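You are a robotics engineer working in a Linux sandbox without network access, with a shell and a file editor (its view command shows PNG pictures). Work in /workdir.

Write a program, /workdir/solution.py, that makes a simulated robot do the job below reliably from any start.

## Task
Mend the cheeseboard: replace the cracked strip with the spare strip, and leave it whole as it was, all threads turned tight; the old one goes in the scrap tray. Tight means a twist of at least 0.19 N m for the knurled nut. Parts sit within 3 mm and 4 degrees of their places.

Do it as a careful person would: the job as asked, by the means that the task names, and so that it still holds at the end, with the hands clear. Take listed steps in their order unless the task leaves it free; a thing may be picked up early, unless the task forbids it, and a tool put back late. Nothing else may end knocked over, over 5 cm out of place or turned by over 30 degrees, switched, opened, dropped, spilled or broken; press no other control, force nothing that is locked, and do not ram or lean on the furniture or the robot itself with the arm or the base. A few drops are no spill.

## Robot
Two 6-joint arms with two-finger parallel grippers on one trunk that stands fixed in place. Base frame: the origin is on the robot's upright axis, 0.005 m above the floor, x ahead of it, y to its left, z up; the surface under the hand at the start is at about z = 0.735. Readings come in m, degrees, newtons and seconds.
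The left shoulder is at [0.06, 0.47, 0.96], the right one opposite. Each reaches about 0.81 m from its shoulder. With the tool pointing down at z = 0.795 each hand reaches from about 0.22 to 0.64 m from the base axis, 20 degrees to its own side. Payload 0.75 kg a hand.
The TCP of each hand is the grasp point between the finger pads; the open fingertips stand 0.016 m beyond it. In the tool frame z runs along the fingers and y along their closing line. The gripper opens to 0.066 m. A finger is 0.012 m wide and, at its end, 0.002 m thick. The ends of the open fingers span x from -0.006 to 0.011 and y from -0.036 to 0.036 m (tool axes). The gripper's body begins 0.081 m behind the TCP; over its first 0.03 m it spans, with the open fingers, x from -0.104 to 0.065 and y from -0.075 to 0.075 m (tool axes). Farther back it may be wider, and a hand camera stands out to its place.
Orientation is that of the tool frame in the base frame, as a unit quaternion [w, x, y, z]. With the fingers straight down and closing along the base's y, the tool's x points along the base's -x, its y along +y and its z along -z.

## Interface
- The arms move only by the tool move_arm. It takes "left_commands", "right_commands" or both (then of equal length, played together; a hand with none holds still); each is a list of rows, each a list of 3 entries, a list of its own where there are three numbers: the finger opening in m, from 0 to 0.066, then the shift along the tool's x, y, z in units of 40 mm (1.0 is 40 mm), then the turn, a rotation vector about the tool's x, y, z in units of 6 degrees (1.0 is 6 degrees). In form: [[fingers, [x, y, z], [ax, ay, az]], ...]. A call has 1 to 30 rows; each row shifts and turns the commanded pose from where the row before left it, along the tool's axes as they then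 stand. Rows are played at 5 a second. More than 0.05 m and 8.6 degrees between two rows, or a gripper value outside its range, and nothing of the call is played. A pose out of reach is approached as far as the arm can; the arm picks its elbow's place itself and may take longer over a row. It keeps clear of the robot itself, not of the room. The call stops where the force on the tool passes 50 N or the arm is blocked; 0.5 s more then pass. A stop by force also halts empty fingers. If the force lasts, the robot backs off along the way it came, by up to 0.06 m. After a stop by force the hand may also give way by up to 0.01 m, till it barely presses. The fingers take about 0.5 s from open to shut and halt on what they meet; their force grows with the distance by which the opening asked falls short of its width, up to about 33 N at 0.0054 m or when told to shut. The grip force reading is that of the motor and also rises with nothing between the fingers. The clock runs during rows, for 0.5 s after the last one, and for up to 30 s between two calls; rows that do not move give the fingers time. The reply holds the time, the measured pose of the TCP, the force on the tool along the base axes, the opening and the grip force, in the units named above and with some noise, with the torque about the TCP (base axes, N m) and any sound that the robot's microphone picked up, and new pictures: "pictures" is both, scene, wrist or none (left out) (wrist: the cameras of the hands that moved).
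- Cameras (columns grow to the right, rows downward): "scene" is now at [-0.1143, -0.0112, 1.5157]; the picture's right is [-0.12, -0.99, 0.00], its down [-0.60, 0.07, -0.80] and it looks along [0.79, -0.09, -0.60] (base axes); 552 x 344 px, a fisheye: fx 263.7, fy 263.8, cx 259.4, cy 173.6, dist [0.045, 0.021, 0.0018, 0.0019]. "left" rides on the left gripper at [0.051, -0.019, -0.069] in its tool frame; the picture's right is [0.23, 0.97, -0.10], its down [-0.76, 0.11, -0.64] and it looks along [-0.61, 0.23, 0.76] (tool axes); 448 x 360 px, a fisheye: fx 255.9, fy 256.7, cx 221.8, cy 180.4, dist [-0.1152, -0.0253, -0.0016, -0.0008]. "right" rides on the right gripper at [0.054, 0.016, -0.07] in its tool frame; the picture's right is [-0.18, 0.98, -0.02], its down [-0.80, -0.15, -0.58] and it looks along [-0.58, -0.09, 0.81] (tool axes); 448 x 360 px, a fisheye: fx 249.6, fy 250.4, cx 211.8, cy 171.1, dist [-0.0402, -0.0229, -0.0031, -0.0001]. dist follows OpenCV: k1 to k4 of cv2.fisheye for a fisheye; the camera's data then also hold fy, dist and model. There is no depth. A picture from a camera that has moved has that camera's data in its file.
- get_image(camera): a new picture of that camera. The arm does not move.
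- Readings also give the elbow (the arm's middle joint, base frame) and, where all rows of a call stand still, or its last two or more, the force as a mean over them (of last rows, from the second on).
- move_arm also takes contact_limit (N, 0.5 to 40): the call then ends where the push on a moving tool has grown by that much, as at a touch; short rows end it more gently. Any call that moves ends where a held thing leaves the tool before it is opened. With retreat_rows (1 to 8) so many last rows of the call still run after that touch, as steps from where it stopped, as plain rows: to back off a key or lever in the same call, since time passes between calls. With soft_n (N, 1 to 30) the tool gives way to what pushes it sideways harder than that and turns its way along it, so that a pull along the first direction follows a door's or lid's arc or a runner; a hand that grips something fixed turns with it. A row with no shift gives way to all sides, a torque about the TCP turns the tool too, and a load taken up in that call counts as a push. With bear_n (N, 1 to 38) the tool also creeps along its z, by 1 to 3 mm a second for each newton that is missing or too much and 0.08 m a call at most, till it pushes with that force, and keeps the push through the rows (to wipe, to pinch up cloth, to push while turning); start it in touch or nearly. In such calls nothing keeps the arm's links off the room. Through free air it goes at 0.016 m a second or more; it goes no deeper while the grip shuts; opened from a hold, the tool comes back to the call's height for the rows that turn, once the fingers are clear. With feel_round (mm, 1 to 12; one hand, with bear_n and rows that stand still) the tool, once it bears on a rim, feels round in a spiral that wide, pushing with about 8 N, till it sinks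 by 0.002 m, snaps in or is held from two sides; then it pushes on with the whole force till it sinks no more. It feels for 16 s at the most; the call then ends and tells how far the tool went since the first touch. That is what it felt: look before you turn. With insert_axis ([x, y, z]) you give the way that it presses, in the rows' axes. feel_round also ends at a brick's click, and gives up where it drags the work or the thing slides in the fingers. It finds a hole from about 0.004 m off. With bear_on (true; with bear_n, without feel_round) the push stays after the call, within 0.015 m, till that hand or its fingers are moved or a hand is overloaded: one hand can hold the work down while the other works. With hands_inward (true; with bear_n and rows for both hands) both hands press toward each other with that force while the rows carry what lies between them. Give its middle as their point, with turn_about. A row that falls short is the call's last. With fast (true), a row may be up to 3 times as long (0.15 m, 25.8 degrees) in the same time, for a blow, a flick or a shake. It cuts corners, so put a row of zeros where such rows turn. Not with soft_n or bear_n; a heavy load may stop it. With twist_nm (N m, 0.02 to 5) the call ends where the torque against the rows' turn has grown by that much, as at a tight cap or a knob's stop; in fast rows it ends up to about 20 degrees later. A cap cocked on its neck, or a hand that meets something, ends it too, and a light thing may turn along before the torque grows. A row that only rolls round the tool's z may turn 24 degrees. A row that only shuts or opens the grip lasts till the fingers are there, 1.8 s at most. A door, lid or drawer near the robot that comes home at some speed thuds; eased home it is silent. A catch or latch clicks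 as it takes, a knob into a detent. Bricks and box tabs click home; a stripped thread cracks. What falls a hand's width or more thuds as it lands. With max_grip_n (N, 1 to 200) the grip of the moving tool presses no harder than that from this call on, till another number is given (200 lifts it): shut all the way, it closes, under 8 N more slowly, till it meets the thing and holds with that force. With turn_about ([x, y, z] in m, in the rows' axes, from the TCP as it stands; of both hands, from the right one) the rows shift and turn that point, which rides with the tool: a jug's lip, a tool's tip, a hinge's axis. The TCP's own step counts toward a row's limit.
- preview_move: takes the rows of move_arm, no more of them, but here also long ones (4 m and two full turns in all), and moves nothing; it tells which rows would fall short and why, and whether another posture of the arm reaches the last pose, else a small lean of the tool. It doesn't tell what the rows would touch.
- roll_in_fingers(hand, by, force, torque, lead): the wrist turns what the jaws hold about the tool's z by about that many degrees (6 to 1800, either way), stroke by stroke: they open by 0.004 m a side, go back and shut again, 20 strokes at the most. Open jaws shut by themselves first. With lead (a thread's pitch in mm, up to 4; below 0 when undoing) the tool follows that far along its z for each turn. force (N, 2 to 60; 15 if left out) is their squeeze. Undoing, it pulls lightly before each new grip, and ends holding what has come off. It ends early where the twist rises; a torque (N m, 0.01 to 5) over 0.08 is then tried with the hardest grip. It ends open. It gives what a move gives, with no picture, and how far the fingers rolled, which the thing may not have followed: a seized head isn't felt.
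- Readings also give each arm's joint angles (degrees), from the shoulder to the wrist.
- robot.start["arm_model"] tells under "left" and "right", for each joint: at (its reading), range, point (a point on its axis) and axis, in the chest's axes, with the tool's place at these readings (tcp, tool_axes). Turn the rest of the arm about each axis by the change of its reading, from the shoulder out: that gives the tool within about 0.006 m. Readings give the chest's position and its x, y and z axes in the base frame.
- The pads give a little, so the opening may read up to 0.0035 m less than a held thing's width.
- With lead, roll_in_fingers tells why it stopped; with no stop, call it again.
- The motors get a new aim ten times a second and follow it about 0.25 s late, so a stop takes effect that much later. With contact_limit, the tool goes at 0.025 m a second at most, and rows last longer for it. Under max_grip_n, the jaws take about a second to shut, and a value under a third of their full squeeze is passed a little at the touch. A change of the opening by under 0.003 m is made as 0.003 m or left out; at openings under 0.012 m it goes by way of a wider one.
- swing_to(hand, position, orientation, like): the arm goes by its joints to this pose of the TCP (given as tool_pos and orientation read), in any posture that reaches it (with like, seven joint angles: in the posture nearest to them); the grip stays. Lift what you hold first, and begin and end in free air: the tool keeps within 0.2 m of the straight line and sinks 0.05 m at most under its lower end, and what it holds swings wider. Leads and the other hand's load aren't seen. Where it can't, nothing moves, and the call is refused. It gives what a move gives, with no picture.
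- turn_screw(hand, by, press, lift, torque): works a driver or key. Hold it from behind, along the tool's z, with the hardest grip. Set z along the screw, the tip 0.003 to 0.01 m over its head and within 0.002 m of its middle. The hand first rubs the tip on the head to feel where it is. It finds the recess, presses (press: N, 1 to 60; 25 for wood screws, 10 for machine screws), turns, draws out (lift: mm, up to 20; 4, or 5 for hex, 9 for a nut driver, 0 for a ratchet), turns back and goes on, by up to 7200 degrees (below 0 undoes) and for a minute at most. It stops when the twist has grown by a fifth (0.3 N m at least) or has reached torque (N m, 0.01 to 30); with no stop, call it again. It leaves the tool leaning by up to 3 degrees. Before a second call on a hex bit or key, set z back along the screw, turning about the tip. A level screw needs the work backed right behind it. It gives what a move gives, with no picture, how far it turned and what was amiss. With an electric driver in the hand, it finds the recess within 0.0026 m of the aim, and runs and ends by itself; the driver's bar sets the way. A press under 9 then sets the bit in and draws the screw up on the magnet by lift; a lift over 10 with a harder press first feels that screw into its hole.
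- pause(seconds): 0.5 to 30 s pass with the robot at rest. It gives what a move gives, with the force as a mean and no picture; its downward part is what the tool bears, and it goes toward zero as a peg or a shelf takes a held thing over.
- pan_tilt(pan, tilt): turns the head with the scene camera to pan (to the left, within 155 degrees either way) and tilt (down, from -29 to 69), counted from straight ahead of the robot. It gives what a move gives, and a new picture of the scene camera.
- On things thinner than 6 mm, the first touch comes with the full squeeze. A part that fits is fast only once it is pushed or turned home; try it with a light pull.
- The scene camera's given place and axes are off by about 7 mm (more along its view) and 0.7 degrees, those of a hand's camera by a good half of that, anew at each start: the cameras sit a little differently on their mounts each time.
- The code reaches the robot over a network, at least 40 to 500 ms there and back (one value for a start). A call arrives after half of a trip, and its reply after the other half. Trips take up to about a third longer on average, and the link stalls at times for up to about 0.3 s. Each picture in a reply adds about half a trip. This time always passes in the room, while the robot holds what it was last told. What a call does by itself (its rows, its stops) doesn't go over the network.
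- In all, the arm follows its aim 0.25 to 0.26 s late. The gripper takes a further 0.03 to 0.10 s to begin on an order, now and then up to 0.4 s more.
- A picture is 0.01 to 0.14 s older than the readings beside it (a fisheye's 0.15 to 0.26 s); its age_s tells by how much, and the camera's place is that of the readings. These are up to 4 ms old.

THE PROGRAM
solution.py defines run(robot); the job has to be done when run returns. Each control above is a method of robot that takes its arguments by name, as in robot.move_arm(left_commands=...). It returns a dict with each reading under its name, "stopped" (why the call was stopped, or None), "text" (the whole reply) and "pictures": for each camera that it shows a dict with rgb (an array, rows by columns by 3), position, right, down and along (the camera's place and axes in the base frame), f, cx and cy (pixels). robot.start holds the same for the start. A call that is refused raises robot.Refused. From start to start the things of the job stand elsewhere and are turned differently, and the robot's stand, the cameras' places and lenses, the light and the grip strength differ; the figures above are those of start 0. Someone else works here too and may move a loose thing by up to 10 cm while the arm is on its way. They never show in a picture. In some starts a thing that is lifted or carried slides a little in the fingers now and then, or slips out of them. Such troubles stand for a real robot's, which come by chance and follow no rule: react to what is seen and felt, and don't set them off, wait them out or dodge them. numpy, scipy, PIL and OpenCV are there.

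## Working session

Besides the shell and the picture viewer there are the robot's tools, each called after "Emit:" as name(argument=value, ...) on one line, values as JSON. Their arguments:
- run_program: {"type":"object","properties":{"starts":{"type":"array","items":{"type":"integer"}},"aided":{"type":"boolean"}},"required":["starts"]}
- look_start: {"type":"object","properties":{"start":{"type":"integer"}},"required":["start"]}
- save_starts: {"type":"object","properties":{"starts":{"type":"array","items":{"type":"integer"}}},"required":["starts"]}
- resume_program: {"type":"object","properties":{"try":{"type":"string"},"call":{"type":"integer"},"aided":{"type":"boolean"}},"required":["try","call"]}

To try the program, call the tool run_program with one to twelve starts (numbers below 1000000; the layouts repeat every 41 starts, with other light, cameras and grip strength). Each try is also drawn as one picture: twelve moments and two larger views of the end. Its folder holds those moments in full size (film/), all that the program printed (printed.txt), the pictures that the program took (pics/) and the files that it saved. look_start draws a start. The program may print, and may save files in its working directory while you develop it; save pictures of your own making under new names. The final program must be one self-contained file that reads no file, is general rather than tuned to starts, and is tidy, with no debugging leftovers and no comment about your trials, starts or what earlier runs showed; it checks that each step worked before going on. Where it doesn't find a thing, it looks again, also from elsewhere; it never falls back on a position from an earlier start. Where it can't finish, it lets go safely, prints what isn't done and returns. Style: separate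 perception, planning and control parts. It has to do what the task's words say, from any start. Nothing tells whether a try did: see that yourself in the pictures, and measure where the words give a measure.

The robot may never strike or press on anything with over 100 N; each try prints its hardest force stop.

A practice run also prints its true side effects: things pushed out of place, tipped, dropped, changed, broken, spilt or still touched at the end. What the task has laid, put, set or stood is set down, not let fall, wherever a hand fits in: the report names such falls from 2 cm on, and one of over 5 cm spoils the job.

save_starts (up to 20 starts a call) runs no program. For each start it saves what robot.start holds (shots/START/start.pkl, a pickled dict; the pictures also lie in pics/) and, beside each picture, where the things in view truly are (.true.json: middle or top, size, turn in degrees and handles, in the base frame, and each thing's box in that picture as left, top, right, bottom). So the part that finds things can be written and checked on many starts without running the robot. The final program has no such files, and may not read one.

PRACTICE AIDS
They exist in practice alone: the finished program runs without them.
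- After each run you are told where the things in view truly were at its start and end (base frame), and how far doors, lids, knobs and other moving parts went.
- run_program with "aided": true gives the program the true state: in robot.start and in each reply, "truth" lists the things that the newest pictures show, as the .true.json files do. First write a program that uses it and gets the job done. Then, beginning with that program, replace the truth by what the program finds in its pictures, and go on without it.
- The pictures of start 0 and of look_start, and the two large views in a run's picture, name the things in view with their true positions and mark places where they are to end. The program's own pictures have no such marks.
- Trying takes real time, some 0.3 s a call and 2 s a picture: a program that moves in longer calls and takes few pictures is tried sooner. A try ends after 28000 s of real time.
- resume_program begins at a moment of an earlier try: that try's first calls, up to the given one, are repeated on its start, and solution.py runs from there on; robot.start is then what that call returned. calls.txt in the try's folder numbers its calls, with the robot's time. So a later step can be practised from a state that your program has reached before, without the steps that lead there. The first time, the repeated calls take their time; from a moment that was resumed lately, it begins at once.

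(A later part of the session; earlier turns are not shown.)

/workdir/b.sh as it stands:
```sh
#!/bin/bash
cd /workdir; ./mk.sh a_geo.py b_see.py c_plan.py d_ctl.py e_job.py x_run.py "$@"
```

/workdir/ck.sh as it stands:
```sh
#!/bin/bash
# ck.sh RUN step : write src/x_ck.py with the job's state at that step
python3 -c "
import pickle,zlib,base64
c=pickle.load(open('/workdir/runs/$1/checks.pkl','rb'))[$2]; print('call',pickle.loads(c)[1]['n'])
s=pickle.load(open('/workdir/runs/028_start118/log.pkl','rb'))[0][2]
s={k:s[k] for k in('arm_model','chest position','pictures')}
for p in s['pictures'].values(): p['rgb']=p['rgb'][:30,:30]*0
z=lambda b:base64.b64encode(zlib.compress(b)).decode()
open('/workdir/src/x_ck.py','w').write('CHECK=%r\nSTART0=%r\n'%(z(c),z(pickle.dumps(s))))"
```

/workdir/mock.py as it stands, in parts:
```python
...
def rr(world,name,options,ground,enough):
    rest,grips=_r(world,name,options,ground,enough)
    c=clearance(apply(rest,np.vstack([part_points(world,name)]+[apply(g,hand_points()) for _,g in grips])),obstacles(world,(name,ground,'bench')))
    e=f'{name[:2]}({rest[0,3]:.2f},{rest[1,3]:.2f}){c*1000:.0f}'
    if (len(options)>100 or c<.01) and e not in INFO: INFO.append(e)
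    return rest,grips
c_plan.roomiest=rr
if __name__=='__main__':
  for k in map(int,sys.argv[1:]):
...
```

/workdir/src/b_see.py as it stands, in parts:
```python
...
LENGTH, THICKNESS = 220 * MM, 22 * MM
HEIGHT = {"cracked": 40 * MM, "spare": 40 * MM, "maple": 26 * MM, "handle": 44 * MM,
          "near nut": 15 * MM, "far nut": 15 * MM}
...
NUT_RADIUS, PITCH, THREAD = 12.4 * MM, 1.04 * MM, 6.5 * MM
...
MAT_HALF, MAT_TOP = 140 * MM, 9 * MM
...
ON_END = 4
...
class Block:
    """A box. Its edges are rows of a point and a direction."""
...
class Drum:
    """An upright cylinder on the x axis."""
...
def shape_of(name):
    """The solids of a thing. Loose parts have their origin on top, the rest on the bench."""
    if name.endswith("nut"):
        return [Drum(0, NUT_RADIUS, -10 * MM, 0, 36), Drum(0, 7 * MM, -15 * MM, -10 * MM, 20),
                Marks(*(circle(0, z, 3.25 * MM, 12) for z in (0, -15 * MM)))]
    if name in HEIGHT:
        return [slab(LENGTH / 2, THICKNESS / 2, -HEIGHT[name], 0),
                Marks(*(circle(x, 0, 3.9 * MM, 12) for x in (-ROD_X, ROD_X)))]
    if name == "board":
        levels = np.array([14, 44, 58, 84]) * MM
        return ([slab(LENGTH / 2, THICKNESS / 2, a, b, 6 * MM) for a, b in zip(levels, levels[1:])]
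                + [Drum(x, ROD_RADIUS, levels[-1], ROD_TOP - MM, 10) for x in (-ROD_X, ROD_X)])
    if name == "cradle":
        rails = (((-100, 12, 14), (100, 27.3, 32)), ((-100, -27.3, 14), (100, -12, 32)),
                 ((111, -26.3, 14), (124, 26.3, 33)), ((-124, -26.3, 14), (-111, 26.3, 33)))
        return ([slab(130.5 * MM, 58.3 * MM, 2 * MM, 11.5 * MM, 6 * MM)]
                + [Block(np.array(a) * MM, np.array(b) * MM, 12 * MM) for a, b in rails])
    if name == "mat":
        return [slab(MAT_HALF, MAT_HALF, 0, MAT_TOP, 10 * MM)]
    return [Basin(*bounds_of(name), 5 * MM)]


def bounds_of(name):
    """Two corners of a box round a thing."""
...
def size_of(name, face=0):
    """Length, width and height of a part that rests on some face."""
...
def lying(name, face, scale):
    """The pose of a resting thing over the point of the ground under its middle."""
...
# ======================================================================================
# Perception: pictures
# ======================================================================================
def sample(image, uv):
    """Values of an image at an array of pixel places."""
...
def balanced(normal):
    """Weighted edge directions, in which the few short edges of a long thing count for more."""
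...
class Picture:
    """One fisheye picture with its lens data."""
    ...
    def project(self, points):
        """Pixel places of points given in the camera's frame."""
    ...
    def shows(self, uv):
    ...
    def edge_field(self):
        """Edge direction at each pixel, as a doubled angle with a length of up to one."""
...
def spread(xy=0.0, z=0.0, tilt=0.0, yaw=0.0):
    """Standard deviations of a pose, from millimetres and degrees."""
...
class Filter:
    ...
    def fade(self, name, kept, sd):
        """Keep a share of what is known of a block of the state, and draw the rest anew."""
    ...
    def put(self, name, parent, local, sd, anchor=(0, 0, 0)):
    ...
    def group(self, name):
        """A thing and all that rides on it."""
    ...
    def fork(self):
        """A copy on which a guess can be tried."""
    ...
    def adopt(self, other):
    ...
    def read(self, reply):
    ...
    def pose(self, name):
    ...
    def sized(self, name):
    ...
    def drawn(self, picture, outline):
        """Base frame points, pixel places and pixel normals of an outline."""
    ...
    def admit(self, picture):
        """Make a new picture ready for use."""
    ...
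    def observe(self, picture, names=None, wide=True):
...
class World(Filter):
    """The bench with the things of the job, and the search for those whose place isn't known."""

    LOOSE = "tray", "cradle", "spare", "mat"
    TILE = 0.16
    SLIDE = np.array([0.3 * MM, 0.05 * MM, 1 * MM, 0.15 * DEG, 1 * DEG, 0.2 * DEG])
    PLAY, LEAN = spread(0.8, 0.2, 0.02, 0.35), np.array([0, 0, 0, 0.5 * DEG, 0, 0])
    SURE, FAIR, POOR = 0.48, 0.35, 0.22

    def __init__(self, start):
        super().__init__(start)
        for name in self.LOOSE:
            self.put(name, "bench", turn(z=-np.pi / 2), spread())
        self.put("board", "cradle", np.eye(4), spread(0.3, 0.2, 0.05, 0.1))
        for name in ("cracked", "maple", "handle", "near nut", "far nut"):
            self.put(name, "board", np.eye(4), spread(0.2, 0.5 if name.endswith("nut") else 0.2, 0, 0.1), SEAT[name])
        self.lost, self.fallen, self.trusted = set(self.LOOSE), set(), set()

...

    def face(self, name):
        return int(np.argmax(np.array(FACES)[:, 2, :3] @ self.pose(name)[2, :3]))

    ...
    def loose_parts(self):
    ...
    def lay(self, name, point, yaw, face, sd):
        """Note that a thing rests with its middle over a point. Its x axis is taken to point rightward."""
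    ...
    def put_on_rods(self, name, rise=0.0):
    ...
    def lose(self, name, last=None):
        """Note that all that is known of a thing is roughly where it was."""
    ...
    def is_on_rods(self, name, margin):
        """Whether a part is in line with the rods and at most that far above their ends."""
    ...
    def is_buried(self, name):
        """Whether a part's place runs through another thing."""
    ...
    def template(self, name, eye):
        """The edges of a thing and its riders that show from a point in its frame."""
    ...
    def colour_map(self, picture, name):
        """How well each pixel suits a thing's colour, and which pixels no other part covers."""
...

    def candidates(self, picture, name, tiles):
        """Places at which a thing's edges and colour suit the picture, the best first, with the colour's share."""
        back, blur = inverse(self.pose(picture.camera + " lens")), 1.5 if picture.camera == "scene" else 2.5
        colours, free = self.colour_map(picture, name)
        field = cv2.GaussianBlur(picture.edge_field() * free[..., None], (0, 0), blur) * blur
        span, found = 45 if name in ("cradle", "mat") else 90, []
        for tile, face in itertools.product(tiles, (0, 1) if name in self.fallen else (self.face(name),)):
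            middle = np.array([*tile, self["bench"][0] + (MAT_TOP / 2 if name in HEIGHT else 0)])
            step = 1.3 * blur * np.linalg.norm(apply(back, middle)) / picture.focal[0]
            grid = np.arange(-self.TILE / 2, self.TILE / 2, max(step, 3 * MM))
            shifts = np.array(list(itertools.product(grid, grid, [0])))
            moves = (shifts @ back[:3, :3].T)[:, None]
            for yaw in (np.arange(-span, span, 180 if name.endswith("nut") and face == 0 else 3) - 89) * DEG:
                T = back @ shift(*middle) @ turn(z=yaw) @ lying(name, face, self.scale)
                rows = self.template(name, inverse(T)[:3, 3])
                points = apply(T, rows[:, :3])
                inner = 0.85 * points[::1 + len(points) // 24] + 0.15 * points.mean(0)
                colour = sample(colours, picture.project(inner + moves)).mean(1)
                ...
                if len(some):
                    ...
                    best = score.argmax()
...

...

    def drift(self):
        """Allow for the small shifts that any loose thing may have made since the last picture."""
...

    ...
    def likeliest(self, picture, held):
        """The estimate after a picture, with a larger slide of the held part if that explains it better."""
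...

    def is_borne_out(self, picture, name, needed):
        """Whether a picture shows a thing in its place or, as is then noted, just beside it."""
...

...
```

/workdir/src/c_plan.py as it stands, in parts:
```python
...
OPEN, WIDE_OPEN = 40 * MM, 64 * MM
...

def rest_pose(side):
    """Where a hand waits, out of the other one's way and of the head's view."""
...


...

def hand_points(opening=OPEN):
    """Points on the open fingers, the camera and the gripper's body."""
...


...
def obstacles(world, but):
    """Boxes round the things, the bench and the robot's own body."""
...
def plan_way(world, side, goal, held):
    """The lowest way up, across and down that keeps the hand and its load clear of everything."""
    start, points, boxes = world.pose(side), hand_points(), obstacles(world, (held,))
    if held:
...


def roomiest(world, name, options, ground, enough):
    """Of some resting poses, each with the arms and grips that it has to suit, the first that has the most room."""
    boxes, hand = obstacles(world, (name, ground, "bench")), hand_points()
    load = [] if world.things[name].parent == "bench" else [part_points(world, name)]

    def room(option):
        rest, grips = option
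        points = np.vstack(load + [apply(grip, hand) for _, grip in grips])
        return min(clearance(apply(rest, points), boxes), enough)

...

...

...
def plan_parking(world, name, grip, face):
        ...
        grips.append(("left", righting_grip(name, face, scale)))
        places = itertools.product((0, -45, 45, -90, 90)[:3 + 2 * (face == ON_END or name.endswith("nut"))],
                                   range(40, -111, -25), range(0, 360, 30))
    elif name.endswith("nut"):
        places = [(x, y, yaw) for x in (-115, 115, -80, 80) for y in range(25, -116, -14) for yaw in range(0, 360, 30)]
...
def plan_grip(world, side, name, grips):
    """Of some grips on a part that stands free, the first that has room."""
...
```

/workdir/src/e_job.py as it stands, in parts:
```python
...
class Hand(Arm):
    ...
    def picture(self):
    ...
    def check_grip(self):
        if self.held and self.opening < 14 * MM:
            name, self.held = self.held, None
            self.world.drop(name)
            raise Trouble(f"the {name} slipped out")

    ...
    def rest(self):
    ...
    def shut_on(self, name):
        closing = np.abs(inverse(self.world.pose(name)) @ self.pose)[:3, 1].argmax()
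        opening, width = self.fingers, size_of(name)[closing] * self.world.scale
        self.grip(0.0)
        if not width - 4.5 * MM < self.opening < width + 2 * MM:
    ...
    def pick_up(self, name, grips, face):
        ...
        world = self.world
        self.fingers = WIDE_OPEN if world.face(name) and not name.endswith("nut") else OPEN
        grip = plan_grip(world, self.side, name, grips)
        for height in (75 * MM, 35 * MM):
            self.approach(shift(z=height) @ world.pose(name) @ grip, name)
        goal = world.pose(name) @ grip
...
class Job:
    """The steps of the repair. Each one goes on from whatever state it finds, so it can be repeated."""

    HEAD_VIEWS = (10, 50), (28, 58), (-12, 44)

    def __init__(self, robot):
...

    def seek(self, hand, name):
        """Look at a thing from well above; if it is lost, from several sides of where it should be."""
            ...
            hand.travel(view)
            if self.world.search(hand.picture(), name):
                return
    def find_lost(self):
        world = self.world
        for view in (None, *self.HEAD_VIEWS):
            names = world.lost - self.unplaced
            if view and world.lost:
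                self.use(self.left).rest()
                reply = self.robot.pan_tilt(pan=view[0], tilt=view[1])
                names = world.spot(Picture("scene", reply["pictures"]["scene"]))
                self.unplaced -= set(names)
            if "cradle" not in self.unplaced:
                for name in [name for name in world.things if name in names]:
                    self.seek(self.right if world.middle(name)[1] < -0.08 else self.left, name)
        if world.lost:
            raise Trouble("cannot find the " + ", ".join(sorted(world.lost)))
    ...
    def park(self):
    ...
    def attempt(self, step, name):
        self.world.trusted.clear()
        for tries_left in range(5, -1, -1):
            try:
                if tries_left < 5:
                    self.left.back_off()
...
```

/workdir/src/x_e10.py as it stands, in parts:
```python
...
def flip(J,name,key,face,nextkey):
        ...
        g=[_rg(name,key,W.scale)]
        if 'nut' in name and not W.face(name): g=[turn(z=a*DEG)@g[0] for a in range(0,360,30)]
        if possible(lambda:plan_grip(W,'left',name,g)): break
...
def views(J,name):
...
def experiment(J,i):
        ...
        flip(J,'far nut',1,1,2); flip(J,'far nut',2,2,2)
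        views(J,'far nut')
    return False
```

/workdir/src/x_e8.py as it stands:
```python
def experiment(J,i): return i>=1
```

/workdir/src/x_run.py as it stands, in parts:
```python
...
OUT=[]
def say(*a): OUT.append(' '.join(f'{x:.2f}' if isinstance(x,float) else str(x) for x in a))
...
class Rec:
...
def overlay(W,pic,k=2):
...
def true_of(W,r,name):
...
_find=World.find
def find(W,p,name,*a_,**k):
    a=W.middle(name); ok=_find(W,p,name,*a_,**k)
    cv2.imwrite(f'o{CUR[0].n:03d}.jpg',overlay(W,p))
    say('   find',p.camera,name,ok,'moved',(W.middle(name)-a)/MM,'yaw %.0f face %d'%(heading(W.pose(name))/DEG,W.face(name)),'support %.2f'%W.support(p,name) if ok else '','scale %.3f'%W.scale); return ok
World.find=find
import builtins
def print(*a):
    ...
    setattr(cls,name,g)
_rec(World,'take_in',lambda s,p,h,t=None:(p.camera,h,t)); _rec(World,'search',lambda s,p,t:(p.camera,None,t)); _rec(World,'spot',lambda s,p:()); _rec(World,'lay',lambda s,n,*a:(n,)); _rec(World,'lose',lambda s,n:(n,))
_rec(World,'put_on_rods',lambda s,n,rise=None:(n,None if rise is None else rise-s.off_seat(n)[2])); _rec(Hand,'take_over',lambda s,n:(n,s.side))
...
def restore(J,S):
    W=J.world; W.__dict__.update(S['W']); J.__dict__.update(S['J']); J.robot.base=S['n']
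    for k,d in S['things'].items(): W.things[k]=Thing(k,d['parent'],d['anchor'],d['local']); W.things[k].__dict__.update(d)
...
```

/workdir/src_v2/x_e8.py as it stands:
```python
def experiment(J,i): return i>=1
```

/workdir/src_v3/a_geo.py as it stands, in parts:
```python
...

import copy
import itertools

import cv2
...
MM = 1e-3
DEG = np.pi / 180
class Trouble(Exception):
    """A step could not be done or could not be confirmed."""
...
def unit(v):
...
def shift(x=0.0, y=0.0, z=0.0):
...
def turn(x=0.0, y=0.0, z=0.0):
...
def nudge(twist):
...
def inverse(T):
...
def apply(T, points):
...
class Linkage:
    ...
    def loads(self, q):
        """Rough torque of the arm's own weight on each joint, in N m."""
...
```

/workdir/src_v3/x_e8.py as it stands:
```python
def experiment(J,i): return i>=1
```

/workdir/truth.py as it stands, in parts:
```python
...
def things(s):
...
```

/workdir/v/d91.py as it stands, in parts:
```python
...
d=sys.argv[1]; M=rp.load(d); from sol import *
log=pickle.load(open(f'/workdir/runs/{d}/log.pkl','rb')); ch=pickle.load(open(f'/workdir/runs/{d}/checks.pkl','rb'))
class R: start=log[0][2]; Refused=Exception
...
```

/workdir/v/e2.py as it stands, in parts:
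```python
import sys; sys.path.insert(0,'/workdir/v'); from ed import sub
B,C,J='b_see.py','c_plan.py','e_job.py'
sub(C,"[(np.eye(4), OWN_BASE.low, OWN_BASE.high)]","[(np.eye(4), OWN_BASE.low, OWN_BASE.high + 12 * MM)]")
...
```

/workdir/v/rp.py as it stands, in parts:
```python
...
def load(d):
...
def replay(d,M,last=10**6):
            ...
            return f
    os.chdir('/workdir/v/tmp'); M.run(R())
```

```bash
cd /workdir && grep -v '^ *File\|^    [a-zA-Z~]\|^       *[~^]' runs/030_start118/out.txt | sed -E 's/(tray|cradle|cracke|spare|mat):[-0-9.]+ ?//g; s/ t [0-9]+ lookl [0-9.]+s//; s/  +/ /g' | cut -c1-150 | head -75
```

```text
=== step 6 fit_strip spare call 331 t 737.00
336 ('handle',) maple:0.74 handle:0.60 near n:0.61 far nu:0.58 
339 ('handle',) maple:0.75 handle:0.64 near n:0.52 far nu:0.48 
341 maple:0.78 handle:0.66 
344 maple:0.76 handle:0.63 | hold [ 2.05 0.04 -10.07 0.6 -41.71 0.09]
 truth handle d[-3. 0. 1.] tilt1 yaw-94.0
348 maple:0.67 handle:0.75 | hold [ 2.07 0.02 -9.22 0.59 -41.47 0.04]
 truth handle d[-5. -0. 1.] tilt90 yaw137.0
355 handle:0.68 
 truth handle d[-4. 1. 1.] tilt90 yaw-133.0
FLIPPED handle 4 {'name': 'handle strip', 'centre': [0.485, 0.385, 0.851], 'size': [0.219, 0.022, 0.044], 'yaw': -133.0, 'tilt': 90, 'foot_top_z': [0.
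358 ('handle',) handle:0.84 
 truth handle d[-4. 1. 1.] tilt90 yaw-133.0 far nut d[-58. 3. 1.] tilt0 yaw78.0
361 ('handle',) handle:0.78 
 truth handle d[-4. 1. 1.] tilt90 yaw-133.0 far nut d[-58. 3. 1.] tilt0 yaw78.0
363 handle:0.78 
 truth handle d[-4. 1. 1.] tilt90 yaw-133.0 far nut d[-58. 3. 1.] tilt0 yaw78.0
366 handle:0.75 | hold [ 1.31 -0.74 -21.78 -85.42 -32.75 32.74]
 truth handle d[-4. 1. 1.] tilt90 yaw-179.0 far nut d[-58. 3. 1.] tilt0 yaw78.0
370 maple:0.49 handle:0.88 near n:0.52 far nu:0.60 | hold [ 1.3 -0.77 -21.76 -85.41 -32.8 32.84]
 truth handle d[-3. 0. -0.] tilt89 yaw87.0
377 maple:0.07 handle:0.62 near n:0.45 far nu:0.57 
 truth maple d[-16. 1. 0.] tilt0 yaw-93.0 handle d[-3. 1. 0.] tilt90 yaw88.0
FLIPPED handle 3 {'name': 'handle strip', 'centre': [0.364, 0.346, 0.753], 'size': [0.219, 0.022, 0.044], 'yaw': 88.0, 'tilt': 90, 'foot_top_z': [0.74
381 ('near nut',) maple:0.26 handle:0.75 near n:0.80 
 truth maple d[-16. 1. 0.] tilt0 yaw-93.0 handle d[-3. 1. 0.] tilt90 yaw88.0
384 ('near nut',) maple:0.17 handle:0.81 near n:0.83 
 truth maple d[-16. 2. 0.] tilt0 yaw-93.0 handle d[-3. 0. 0.] tilt90 yaw88.0
386 maple:0.23 handle:0.84 near n:0.84 far nu:0.79 
 truth maple d[-17. 2. 0.] tilt0 yaw-93.0 handle d[-3. 0. 0.] tilt90 yaw88.0
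389 maple:0.27 handle:0.86 near n:0.79 far nu:0.80 | hold [ 0.71 0.26 -7.72 0.82 -41.77 0.25]
 truth maple d[-17. 2. 0.] tilt0 yaw-93.0 handle d[-3. 0. 0.] tilt90 yaw88.0 near nut d[-4. -0. 1.] tilt0 yaw78.0
392 maple:0.61 handle:0.84 near n:0.60 far nu:0.69 | hold [ 0.39 -0.87 -7.96 -31.75 -33.39 -85.41]
 truth handle d[-3. 0. 0.] tilt90 yaw88.0 near nut d[-3. -1. 0.] tilt90 yaw-158.0
400 maple:0.60 handle:0.83 near n:-0.01 far nu:0.67 
 truth handle d[-3. 1. -0.] tilt90 yaw88.0 near nut d[1. 1. 1.] tilt90 yaw-154.0
FLIPPED near nut 1 {'name': 'knurled nut', 'centre': [0.368, 0.481, 0.754], 'size': [0.025, 0.025, 0.015], 'yaw': -154.0, 'tilt': 90, 'foot_top_z': [0
403 ('far nut',) maple:0.64 handle:0.58 near n:0.23 far nu:0.77 
 truth handle d[-3. 0. 0.] tilt90 yaw88.0 near nut d[1. 1. 1.] tilt90 yaw-154.0
406 ('far nut',) maple:0.69 handle:0.60 near n:0.25 far nu:0.80 
 truth handle d[-3. 1. 0.] tilt90 yaw88.0 near nut d[1. 1. 1.] tilt90 yaw-154.0
409 maple:0.66 handle:0.66 near n:0.27 far nu:0.81 
 truth handle d[-3. 1. 0.] tilt90 yaw88.0 near nut d[1. 1. 1.] tilt90 yaw-154.0
412 maple:0.64 handle:0.67 near n:0.37 far nu:0.73 | hold [ 0.84 0.22 -7.32 0.5 -42.07 0.15]
 truth handle d[-3. 1. 0.] tilt90 yaw88.0 near nut d[1. 1. 1.] tilt90 yaw-154.0 far nut d[-3. 1. 1.] tilt0 yaw-115.0
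415 maple:0.67 handle:0.65 far nu:0.55 | hold [ 0.13 -1.02 -7.69 -32.32 -33.29 -85.43]
 truth handle d[-3. 1. -0.] tilt90 yaw88.0 near nut d[-119. 51. -58.] tilt90 yaw177.0 far nut d[-3. 1. 1.] tilt90 yaw177.0
422 maple:0.72 handle:0.66 far nu:0.74 
 truth handle d[-3. 1. -0.] tilt90 yaw88.0 near nut d[-127. 52. 2.] tilt90 yaw177.0 far nut d[-4. 1. 2.] tilt90 yaw177.0
FLIPPED far nut 3 {'name': 'knurled nut', 'centre': [0.495, 0.43, 0.754], 'size': [0.025, 0.025, 0.015], 'yaw': 177.0, 'tilt': 90, 'foot_top_z': [0.73
425 ('far nut',) maple:0.61 far nu:0.57 
 truth handle d[-3. 1. -0.] tilt90 yaw88.0 near nut d[0. 1. 2.] tilt90 yaw-154.0 far nut d[-4. 1. 1.] tilt90 yaw177.0
428 ('far nut',) maple:0.55 far nu:0.51 
 truth handle d[-3. 1. -0.] tilt90 yaw88.0 near nut d[0. 1. 2.] tilt90 yaw-154.0 far nut d[-4. 1. 1.] tilt90 yaw177.0
430 far nu:0.32 
 truth handle d[-3. 1. -0.] tilt90 yaw88.0 near nut d[0. 1. 2.] tilt90 yaw-154.0 far nut d[-4. 1. 2.] tilt90 yaw177.0
433 maple:0.54 far nu:0.47 | hold [ -0.48 0.89 -6.69 -19.67 115.63 -116.34]
 truth handle d[-3. 1. -0.] tilt90 yaw88.0 near nut d[0. 1. 2.] tilt90 yaw-154.0 far nut d[-5. 0. 2.] tilt90 yaw177.0
436 maple:0.73 far nu:0.47 | hold [ -0.43 0.89 -6.62 -19.42 115.46 -116.33]
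 truth handle d[-3. 1. -0.] tilt90 yaw88.0 near nut d[0. 1. 2.] tilt90 yaw-154.0 far nut d[-4. -0. 2.] tilt90 yaw178.0
443 maple:0.69 far nu:0.11 
 truth handle d[-3. 0. -0.] tilt90 yaw88.0 near nut d[0. 1. 2.] tilt90 yaw-154.0 far nut d[ 8. -0. 1.] tilt90 yaw-2.0
446 ('far nut',) maple:0.72 far nu:0.49 
 truth handle d[-3. 0. -0.] tilt90 yaw88.0 near nut d[0. 1. 2.] tilt90 yaw-154.0 far nut d[-3. 0. 0.] tilt90 yaw-2.0
449 ('far nut',) maple:0.72 far nu:0.51 
 truth handle d[-3. 0. -0.] tilt90 yaw88.0 near nut d[0. 1. 2.] tilt90 yaw-154.0 far nut d[-3. 0. 0.] tilt90 yaw-2.0
454 maple:0.72 far nu:0.34 
 truth handle d[-3. 1. -0.] tilt90 yaw88.0 near nut d[0. 1. 2.] tilt90 yaw-154.0 far nut d[-3. 0. 1.] tilt90 yaw-2.0
457 maple:0.70 far nu:0.42 | hold [ 1.59 1.29 -6.72 -20.2 116.04 -117.36]
 truth handle d[-3. 0. -0.] tilt90 yaw88.0 near nut d[0. 1. 2.] tilt90 yaw-154.0 far nut d[-5. -1. 1.] tilt89 yaw1.0
460 maple:0.69 far nu:0.46 | hold [ 1.61 1.3 -6.75 -20.19 115.95 -117.44]
 truth handle d[-3. 0. -0.] tilt90 yaw88.0 near nut d[0. 1. 2.] tilt90 yaw-154.0 far nut d[-4. -1. 1.] tilt90 yaw-1.0
467 maple:0.67 far nu:0.56 
 truth handle d[-3. 0. -0.] tilt90 yaw88.0 near nut d[0. 1. 2.] tilt90 yaw-154.0 far nut d[-3. 0. 1.] tilt90 yaw-3.0
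Traceback (most recent call last):
```

```bash
cd /workdir && python3 - <<'E'
import cv2,numpy as np
d='/workdir/runs/030_start118/'
I=lambda n:cv2.imread(d+f'o{n}.jpg')
a=[cv2.resize(I(n)[200:440,290:560],(405,360),interpolation=cv2.INTER_CUBIC) for n in (415,428,449)]
b=[cv2.resize(I(n),(607,488)) for n in (377,)]+[cv2.resize(I(400),(608,488))]
cv2.imwrite('/workdir/v/m.jpg',np.vstack([np.hstack(a),np.hstack(b)]))
E
```

```text
(no output)
```

View /workdir/v/m.jpg

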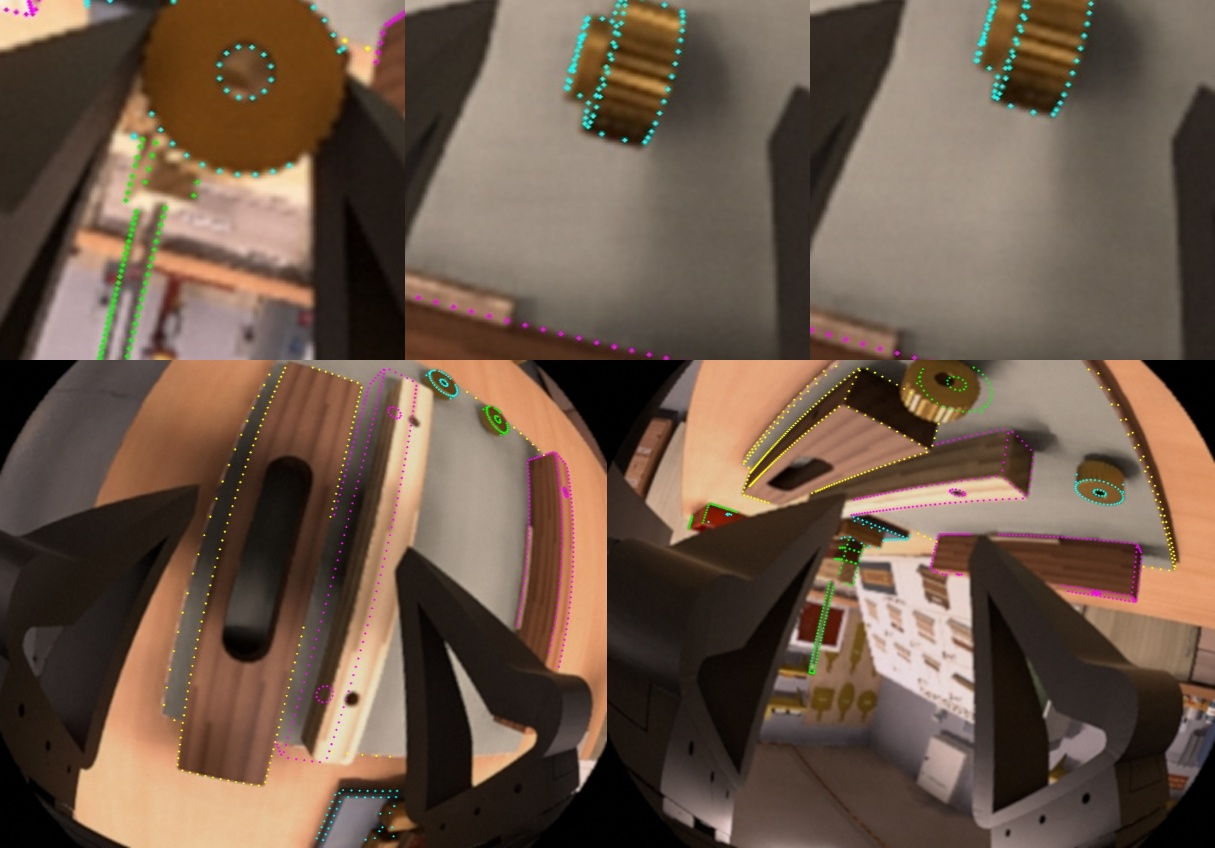

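```bash
cd /workdir && cat > v/e3.py <<'E'
import sys; sys.path.insert(0,'/workdir/v'); from ed import sub
A,B,C,J='a_geo.py','b_see.py','c_plan.py','e_job.py'
sub(A,"import copy\n","import copy\nimport functools\n")
sub(B,"Drum(0, 7 * MM, -15","Drum(0, 7.5 * MM, -15")
sub(C,'''def rest_pose(side):''','''def width_in(name, grip):
    """A part's size along the closing line of a grip."""
    return size_of(name)[np.abs(grip[:3, 1]).argmax()]


def opening_for(name, grip):
    return max(OPEN, width_in(name, grip) + 15 * MM)


def rest_pose(side):''')
sub(C,"def hand_points(opening=OPEN):","@functools.cache\ndef hand_points(opening):")
sub(C,"world.pose(side), hand_points(), obstacles","world.pose(side), hand_points(OPEN), obstacles")
sub(C,'''    boxes, hand = obstacles(world, (name, ground, "bench")), hand_points()
''','''    boxes = obstacles(world, (name, ground, "bench"))
''')
sub(C,"[apply(grip, hand) for _, grip in grips]","[apply(grip, hand_points(opening_for(name, grip))) for _, grip in grips]")
sub(C,'''        places = itertools.product((0, -45, 45, -90, 90)[:3 + 2 * (face == ON_END or name.endswith("nut"))],
                                   range(40, -111, -25), range(0, 360, 30))
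    elif''','''    if face and size_of(name, face)[0] < LENGTH / 2:
        places = itertools.product((0, -50, 50, -100, 100), range(100, -101, -25), range(0, 360, 30))
    elif''')
sub(J,'''        closing = np.abs(inverse(self.world.pose(name)) @ self.pose)[:3, 1].argmax()
        opening, width = self.fingers, size_of(name)[closing] * self.world.scale
''','''        opening, width = self.fingers, width_in(name, inverse(self.world.pose(name)) @ self.pose) * self.world.scale
''')
sub(J,'''        self.fingers = WIDE_OPEN if world.face(name) and not name.endswith("nut") else OPEN
        grip = plan_grip(world, self.side, name, grips)
''','''        grip = plan_grip(world, self.side, name, grips)
        self.fingers = opening_for(name, grip)
''')
sub(J,'''        name, self.held = self.held, None
        self.grip(WIDE_OPEN if self.opening > 30 * MM else OPEN)
''','''        self.grip(opening_for(self.held, self.hold))
        name, self.held = self.held, None
''')
s=open('/workdir/src/b_see.py').read()
a=s.index('    def candidates(self'); b=s.index('    def drift(self')
s=s[:a]+'''    def candidates(self, picture, name, face, tiles):
        """Places at which a thing's edges and colour suit the picture, the best first, with the colour's share."""
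        back, blur = inverse(self.pose(picture.camera + " lens")), 1.5 if picture.camera == "scene" else 2.5
        colours, free = self.colour_map(picture, name)
        field = cv2.GaussianBlur(picture.edge_field() * free[..., None], (0, 0), blur) * blur
        span, found = 45 if name in ("cradle", "mat") else 90, []
        for tile in tiles:
            middle = np.array([*tile, self["bench"][0] + (MAT_TOP / 2 if name in HEIGHT else 0)])
            step = 1.3 * blur * np.linalg.norm(apply(back, middle)) / picture.focal[0]
            grid = np.arange(-self.TILE / 2, self.TILE / 2, max(step, 3 * MM))
            shifts = np.array(list(itertools.product(grid, grid, [0])))
            moves = (shifts @ back[:3, :3].T)[:, None]
            for yaw in (np.arange(-span, span, (15 if face else 180) if name.endswith("nut") else 3) - 89) * DEG:
                T = back @ shift(*middle) @ turn(z=yaw) @ lying(name, face, self.scale)
                rows = self.template(name, inverse(T)[:3, 3])
                points = apply(T, rows[:, :3])
                inner = 0.85 * points[::1 + len(points) // 24] + 0.15 * points.mean(0)
                colour = sample(colours, picture.project(inner + moves)).mean(1)
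                some = np.flatnonzero(colour > (0.55 if name in ("mat", "tray") else 0.3))
                if len(some):
                    along = unit(picture.project(points + 1e-4 * rows[:, 3:] @ T[:3, :3].T) - picture.project(points))
                    edges = sample(field, picture.project(points + moves[some])).reshape(len(some), -1)
                    weight = colour[some] ** (2 if name == "mat" else 0.5)
                    score = edges @ balanced(along[:, ::-1] * (-1, 1)).ravel() * weight
                    best = score.argmax()
                    found.append((score[best], weight[best], middle + shifts[some[best]], yaw, face))
        found.sort(key=lambda entry: -entry[0])
        return [entry[1:] for entry in found[:5] if entry[0] > 0.75 * found[0][0]]

    def guesses(self, picture, name, tiles):
        """Copies of the estimate with a lost thing in one likely place each, and how much each is favoured."""
        upset, nut = name in self.upset, name.endswith("nut")
        if upset and self.is_on_rods(name, 0):
            trial = self.fork()
            trial.put_on_rods(name, THREAD * nut)
            yield trial, 1.0
        places = [place for face in range((4 if nut else 2) if upset else 1)
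                  for place in self.candidates(picture, name, face, tiles)]
        most = max((place[0] for place in places), default=1.0)
        if picture.camera != "scene":
            places.append((0.9 * most, *self.place(name)))
        if picture.camera != "scene" and nut:
            places += [(0.9 * most, apply(self.sized("board"), (x * MM, 0, 0)), 0, 0) for x in (-99, -50, -25, 0, 25, 50, 99)]
        sd = spread(10, 3, 2 if upset else 1, 8 if nut else 2) if name in HEIGHT else spread(20, 0, 0, 3)
        for weight, point, yaw, face in places:
            trial = self.fork()
            trial.lay(name, point, yaw, face, sd)
            yield trial, weight / most * (1 - 0.05 * bool(face) - 0.5 * upset * self.distance(name, point))

    def find(self, picture, name, tiles, needed):
        """Search some tiles of the bench for a lost thing; give the best score and the estimate that has it."""
        best = 0.0, None
        for trial, favour in self.guesses(picture, name, tiles):
            trial.observe(picture, trial.group(name), wide=picture.camera != "scene")
            in_view = picture.shows(trial.drawn(picture, {name: Block(*bounds_of(name)).lines})[1]).mean()
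            support = trial.support(picture, name) * min(1, 2 * in_view)
            if support > needed and support * favour > best[0] and not (name in HEIGHT and trial.is_buried(name)):
                best = support * favour, trial
        return best

    def spot(self, picture, needed):
        """Search a picture of the whole bench for the lost things; tell which ones now have a rough place.

        The mat hardly shows from so far away, so it is taken to be somewhere under the spare strip.
        """
        trial = self.fork()
        trial.admit(picture)
        trial.observe(picture)
        tiles = list(itertools.product(np.arange(0.27, 0.65, self.TILE), np.arange(-0.42, 0.6, self.TILE)))
        for name in [name for name in self.things if name in self.lost - {"mat"}]:
            trial = trial.find(picture, name, tiles, needed)[1] or trial
        if "mat" in self.lost and "spare" in self.lost - trial.lost:
            trial.lay("mat", *trial.place("spare")[:2], 0, spread())
        spotted = self.lost - trial.lost
        for name in [name for name in self.things if name in spotted]:
            self.lose(name, trial)
        return spotted

    def doubt_neighbours(self, picture, name):
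        """A part that has moved may have pushed others. Give all the parts near it that are not in their places."""
        trial = self.fork()
        trial.observe(picture)
        near = [other for other in self.loose_parts() if self.distance(other, self.middle(name)) < 0.22]
        for other in near:
            if other not in self.lost and trial.support(picture, other) < self.SURE - 0.05:
                self.lose(other)
                self.upset.add(other)
        return [other for other in near if other in self.lost]

    def search(self, picture, name, needed):
        """Search a hand's picture for a lost thing round its last place; tell whether it was found."""
        self.admit(picture)
        last = {other: self.middle(other) for other in (self.doubt_neighbours(picture, name) if name in self.upset else [name])}
        tiles = np.array(list(itertools.product((-0.5, 0.5), repeat=2))) * self.TILE
        while finds := [self.find(picture, other, last[other][:2] + tiles, needed) for other in last if other in self.lost]:
            _, trial = max(finds, key=lambda found: found[0])
            if trial is None:
                break
            self.adopt(trial)
        self.trusted |= {other for other in last.keys() - self.lost if self.distance(other, last[other]) < 5 * MM}
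        return name not in self.lost

'''+s[b:]
s=s.replace('self.fallen','self.upset')
a=s.index('    def is_borne_out(self')
s=s[:a]+'''    def refit(self, picture, name, face):
        """Try a thing on some face in or just beside its place; keep that if the picture plainly prefers it."""
        trial = self.fork()
        sd = spread(4, 2, 0.5, 5 if name.endswith("nut") else 1.5) if name in HEIGHT else spread(4, 0, 0, 1.5)
        trial.lay(name, *self.place(name)[:2], face, sd)
        trial.observe(picture, trial.group(name))
        better = trial.support(picture, name) > max(self.SURE, self.support(picture, name) + 0.1)
        if better:
            self.adopt(trial)
        return better

    def is_borne_out(self, picture, name, needed):
        return not self.support(picture, name, 45) < needed or self.refit(picture, name, self.face(name)) or name in self.trusted

    def take_in(self, picture, held, targets=None):
        """Take in a hand's picture.

        Given a list of targets, make sure that these are in their places and nothing near by is plainly gone.
        """
        self.admit(picture)
        self.drift()
        trial, hand = self.likeliest(picture, held), self.pose(picture.camera)[:3, 3]
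        near = [name for name in self.known if targets is not None and self.things[name].parent == "bench"
                and (name in targets or self.distance(name, hand) < 0.16)]
        gone = [name for name in near if not trial.is_borne_out(picture, name, self.SURE if name in targets else self.POOR)]
        for name in gone:
            self.lose(name)
        if gone:
            self.upset |= HEIGHT.keys() & gone
            raise Trouble(f"the {gone[0]} is not seen in its place")
        self.adopt(trial)
        self.fade("board", 1.0 * (self.LEAN == 0), 0)
        for name in self.upset.intersection(targets or ()):
            if name.endswith("nut") and self.refit(picture, name, (self.face(name) + 2) % 4):
                raise Trouble(f"the {name} lies the other way up")
'''
open('/workdir/src/b_see.py','w').write(s)
sub(B,'''    def face(self, name):''','''    def distance(self, name, point):
        """The level distance from a thing's middle to a point."""
        return np.linalg.norm((self.middle(name) - point)[:2])

    def face(self, name):''')
sub(J,'''    HEAD_VIEWS = (10, 50), (28, 58), (-12, 44)
''','''    # The rounds of a search: where the head looks, if at all, and how well a picture has to bear a thing out.
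    ROUNDS = (None, 0.48), ((10, 50), 0.43), ((28, 58), 0.39), ((-12, 44), 0.35)
''')
sub(J,"    def seek(self, hand, name):","    def seek(self, hand, name, needed=World.SURE):")
sub(J,"search(hand.picture(), name):","search(hand.picture(), name, needed):")
sub(J,'''        for view in (None, *self.HEAD_VIEWS):
            names = world.lost - self.unplaced
''','''        for view, needed in self.ROUNDS:
''')
sub(J,'''                names = world.spot(Picture("scene", reply["pictures"]["scene"]))
                self.unplaced -= set(names)
            if "cradle" not in self.unplaced:
                for name in [name for name in world.things if name in names]:
                    self.seek(self.right if world.middle(name)[1] < -0.08 else self.left, name)
''','''                self.unplaced -= world.spot(Picture("scene", reply["pictures"]["scene"]), needed)
            for name in list(world.things):
                if name in world.lost and not self.unplaced & {name, "cradle"}:
                    self.seek(self.right if world.middle(name)[1] < -0.08 else self.left, name, needed)
''')
sub(B,"    SURE, FAIR, POOR = 0.48, 0.35, 0.22","    SURE, POOR = 0.48, 0.22")
sub(J,"range(5, -1, -1):\n            try:\n                if tries_left < 5:","range(7, -1, -1):\n            try:\n                if tries_left < 7:")
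s=open('/workdir/src/x_run.py').read()
a=s.index('def find(W,p,name'); b=s.index('World.find=find')
s=s[:a]+'''def find(W,p,name,*a_,**k):
    a=W.middle(name); sc,T=_find(W,p,name,*a_,**k); V=T or W
    cv2.imwrite(f'o{CUR[0].n:03d}.jpg',overlay(V,p))
    say('   find',p.camera,name,bool(T),'moved',((V.middle(name)-a)/MM).round(),'yaw %.0f face %d'%(V.place(name)[1]/DEG,V.face(name)),'support %.2f'%V.support(p,name) if T else '','scale %.3f'%V.scale); return sc,T
'''+s[b:]
s=s.replace("W.__dict__.update(S['W']);","W.__dict__.update(S['W']); W.upset=W.__dict__.pop('fallen',W.upset);")
open('/workdir/src/x_run.py','w').write(s)
s=open('/workdir/mock.py').read().replace("hand_points())","hand_points(OPEN))"); open('/workdir/mock.py','w').write(s)
E
python3 v/e3.py; cat > v/of.py <<'E'
"""offline: state of RUN at a step, then a search in the picture of a call"""
import sys,os,pickle,time; sys.path.insert(0,'/workdir/src')
import x_run; from x_run import *
def setup(d,step):
    log=pickle.load(open(f'/workdir/runs/{d}/log.pkl','rb')); ch=pickle.load(open(f'/workdir/runs/{d}/checks.pkl','rb'))
    class R: start=pickle.load(open('/workdir/shots/0/start.pkl','rb')); Refused=Exception
    CUR[0]=Rec(R); J=Job(CUR[0]); restore(J,pickle.loads(ch[step])[1]); os.chdir('/workdir/v/tmp')
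    base=pickle.loads(ch[min(ch)])[1]['n']
    return J,lambda n:log[n-base][2]
if __name__=='__main__':
    J,rep=setup('028_start82',7)
    for n in (451,454):
        W=J.world.fork(); W.lose('maple'); W.upset.add('maple'); W.read(rep(n)); t=time.time(); OUT.clear()
        print(W.search(Picture('left',rep(n)['pictures']['left']),'maple',.48),time.time()-t); builtins.print('\n'.join(OUT[:-1]))
E
OMP_NUM_THREADS=1 python3 v/of.py
```

```text
Traceback (most recent call last):
  File "/workdir/v/of.py", line 14, in <module>
    print(W.search(Picture('left',rep(n)['pictures']['left']),'maple',.48),time.time()-t); builtins.print('\n'.join(OUT[:-1]))
          ~~~~~~~~^^^^^^^^^^^^^^^^^^^^^^^^^^^^^^^^^^^^^^^^^^^^^^^^^^^^^^^^
  File "/workdir/src/x_run.py", line 67, in g
    if not DEPTH_[0] and CUR[0] is not None: EV.append((CUR[0].n,name,args(s,*a,**k)))
                                                                      ~~~~^^^^^^^^^^
TypeError: <lambda>() takes 3 positional arguments but 4 were given
```

```bash
cd /workdir && sed -i "s/_rec(World,'search',lambda s,p,t:/_rec(World,'search',lambda s,p,t,n:/; s/_rec(World,'spot',lambda s,p:/_rec(World,'spot',lambda s,p,n:/" src/x_run.py && OMP_NUM_THREADS=1 python3 v/of.py 2>&1 | tail -20
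```

```text
True 45.12307572364807
   find left maple True moved [48. 15.  1.] yaw -97 face 0 support 0.88 scale 0.935
   find left handle True moved [-26.  32.  -7.] yaw -97 face 1 support 0.60 scale 0.935
   find left handle True moved [12. -0.  1.] yaw -98 face 0 support 0.70 scale 0.935
True 63.599252223968506
   find left maple True moved [47. 17.  3.] yaw -98 face 0 support 0.73 scale 0.935
   find left handle True moved [14.  2. -1.] yaw -98 face 0 support 0.65 scale 0.935
   find left near nut False moved [0. 0. 0.] yaw -59 face 0  scale 0.935
   find left handle True moved [13.  2. -1.] yaw -98 face 0 support 0.71 scale 0.935
   find left near nut False moved [0. 0. 0.] yaw -59 face 0  scale 0.935
   find left near nut False moved [0. 0. 0.] yaw -59 face 0  scale 0.935
```

```bash
cd /workdir && echo 'def experiment(J,i): return i>=9' > src/x_e8.py && ./ck.sh 028_start82 7; ./b.sh x_ck.py x_e8.py
```

```text
call 443
```

Emit:
resume_program(try="028_start82", call=443, aided=true)

```text
start 82: the program ran to its end; ended at 1350 s after 128 calls; force stops 0; side effects: none; picture: runs/031_start82/film.png
truly, at the start (base frame, m): rod strip middle [0.503, 0.077, 0.838], turned -89.0 degrees; padauk board strip middle [0.503, 0.077, 0.783], turned -89.0 degrees; maple board strip middle [0.503, 0.077, 0.802], turned -89.0 degrees; spare strip middle [0.554, 0.373, 0.763], turned -89.0 degrees; maple board strip middle [0.503, 0.077, 0.864], turned -89.0 degrees; handle strip middle [0.503, 0.077, 0.897], turned -89.0 degrees; knurled nut middle [0.502, 0.148, 0.925], turned -89.0 degrees; knurled nut middle [0.504, 0.007, 0.925], turned -89.0 degrees; cracked strip middle [0.503, 0.077, 0.833], turned -89.0 degrees; scrap tray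 top [0.37, -0.196, 0.739], turned -96.0 degrees; scrap tray middle [0.37, -0.196, 0.754], turned -96.0 degrees; board cradle middle [0.503, 0.077, 0.751], turned -89.0 degrees; repair parts board middle [0.469, 0.372, 0.742], turned -89.0 degrees
truly, at the end (base frame, m): rod strip middle [0.503, 0.077, 0.838], turned -89.0 degrees; padauk board strip middle [0.503, 0.077, 0.783], turned -89.0 degrees; maple board strip middle [0.503, 0.077, 0.802], turned -89.0 degrees; spare strip middle [0.503, 0.076, 0.833], turned -89.0 degrees; maple board strip middle [0.503, 0.076, 0.864], turned -89.0 degrees; handle strip middle [0.503, 0.077, 0.897], turned -89.0 degrees; knurled nut middle [0.392, 0.479, 0.751], turned 91.0 degrees; knurled nut middle [0.44, 0.479, 0.751], turned 70.0 degrees; cracked strip middle [0.368, -0.195, 0.758], turned -96.0 degrees; scrap tray top [0.37, -0.196, 0.739], turned -96.0 degrees; board cradle middle [0.503, 0.077, 0.751], turned -89.0 degrees; leaflet middle [0.725, -0.001, 0.868], turned -78.0 degrees; scrap tray middle [0.37, -0.196, 0.754], turned -96.0 degrees; repair parts board middle [0.471, 0.372, 0.742], turned -90.0 degrees
Trying again, as the maple is not seen in its place.
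end 571
```

```bash
cd /workdir && python3 - <<'E'
s=open('src/x_e10.py').read()
s=s.replace("        if 'nut' in name and not W.face(name)","        if key==2 and W.face(name)==3:\n            t=W.things[name]; W.put(name,'bench',t.local@nudge(W[name])@turn(z=np.pi),spread(1,1,.5,.5),t.anchor)\n        if 'nut' in name and not W.face(name)")
s=s.replace("        views(J,'far nut')\n    return False","""        W=J.world; J.left.rest()
        for n in ('handle','near nut','far nut'): W.lay(n,W.middle(n)+(.02,-.02,0),-np.pi/2,0,spread(1,.7,.3,.7))
        say('TOPPLED',J.robot.n); return False
    if i==7:
        for n in ('near nut','far nut','handle'):
            say('FETCH',n); J.attempt(J.fetch,n); say('GOT',true_of(J.world,J.left.reply,n)); J.park()
    return True
_steps=Job.steps
Job.steps=lambda s:[(f,a) if i!=6 else (str,a) for i,(f,a) in enumerate(_steps(s))]""")
open('src/x_e10.py','w').write(s)
E
./ck.sh 028_start118 6; ./b.sh x_ck.py x_e10.py
cat > v/sh.sh <<'E'
#!/bin/bash
grep -v '^ *File\|^    [a-zA-Z~]\|^       *[~^]\|truth\| aim \| down ' /workdir/runs/$1/out.txt | sed -E "s/(tray|cradle|cracke|spare|mat):[-0-9.]+ ?//g; s/ t [0-9]+ lookl [0-9.]+s//; s/  +/ /g; s/'size': [^]]*\], //; s/scale .*//" | cut -c1-${2:-130}
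E
chmod +x v/sh.sh
```

```text
call 331
```

Emit:
resume_program(try="028_start118", call=331, aided=true)

```text
start 118: the program ran to its end; ended at 1742 s after 348 calls; force stops 0; side effects: none; picture: runs/032_start118/film.png
truly, at the start (base frame, m): rod strip middle [0.482, 0.09, 0.841], turned -94.0 degrees; padauk board strip middle [0.482, 0.09, 0.783], turned -94.0 degrees; maple board strip middle [0.482, 0.09, 0.803], turned -94.0 degrees; spare strip middle [0.56, 0.381, 0.762], turned -94.0 degrees; maple board strip middle [0.482, 0.09, 0.869], turned -94.0 degrees; handle strip middle [0.482, 0.09, 0.904], turned -94.0 degrees; knurled nut middle [0.487, 0.165, 0.933], turned -94.0 degrees; knurled nut middle [0.478, 0.016, 0.933], turned -94.0 degrees; cracked strip middle [0.482, 0.09, 0.836], turned -94.0 degrees; scrap tray top [0.333, -0.21, 0.737], turned -100.0 degrees; scrap tray middle [0.333, -0.21, 0.753], turned -100.0 degrees; board cradle middle [0.482, 0.09, 0.75], turned -94.0 degrees
truly, at the end (base frame, m): rod strip middle [0.483, 0.091, 0.841], turned -94.0 degrees; padauk board strip middle [0.482, 0.091, 0.783], turned -93.0 degrees; maple board strip middle [0.482, 0.091, 0.803], turned -94.0 degrees; spare strip middle [0.561, 0.381, 0.762], turned -94.0 degrees; maple board strip middle [0.412, 0.364, 0.755], turned -96.0 degrees; handle strip middle [0.491, 0.358, 0.764], turned -94.0 degrees; knurled nut middle [0.456, 0.502, 0.754], turned 52.0 degrees; knurled nut middle [0.414, 0.501, 0.749], turned -154.0 degrees; cracked strip middle [0.336, -0.209, 0.757], turned -101.0 degrees; scrap tray top [0.333, -0.21, 0.737], turned -100.0 degrees; repair parts board middle [0.472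, 0.386, 0.74], turned -94.0 degrees; board cradle middle [0.482, 0.09, 0.75], turned -94.0 degrees; scrap tray middle [0.333, -0.21, 0.753], turned -100.0 degrees; finishing pyramid middle [0.545, 0.764, 0.893], turned 136.0 degrees; leaflet middle [0.756, 0.021, 0.865], turned -89.0 degrees
Trying again, as the handle is not seen in its place.
Trying again, as the far nut lies the other way up.
Trying again, as the far nut is not seen in its place.
Trying again, as cannot find the near nut.
end 679
```

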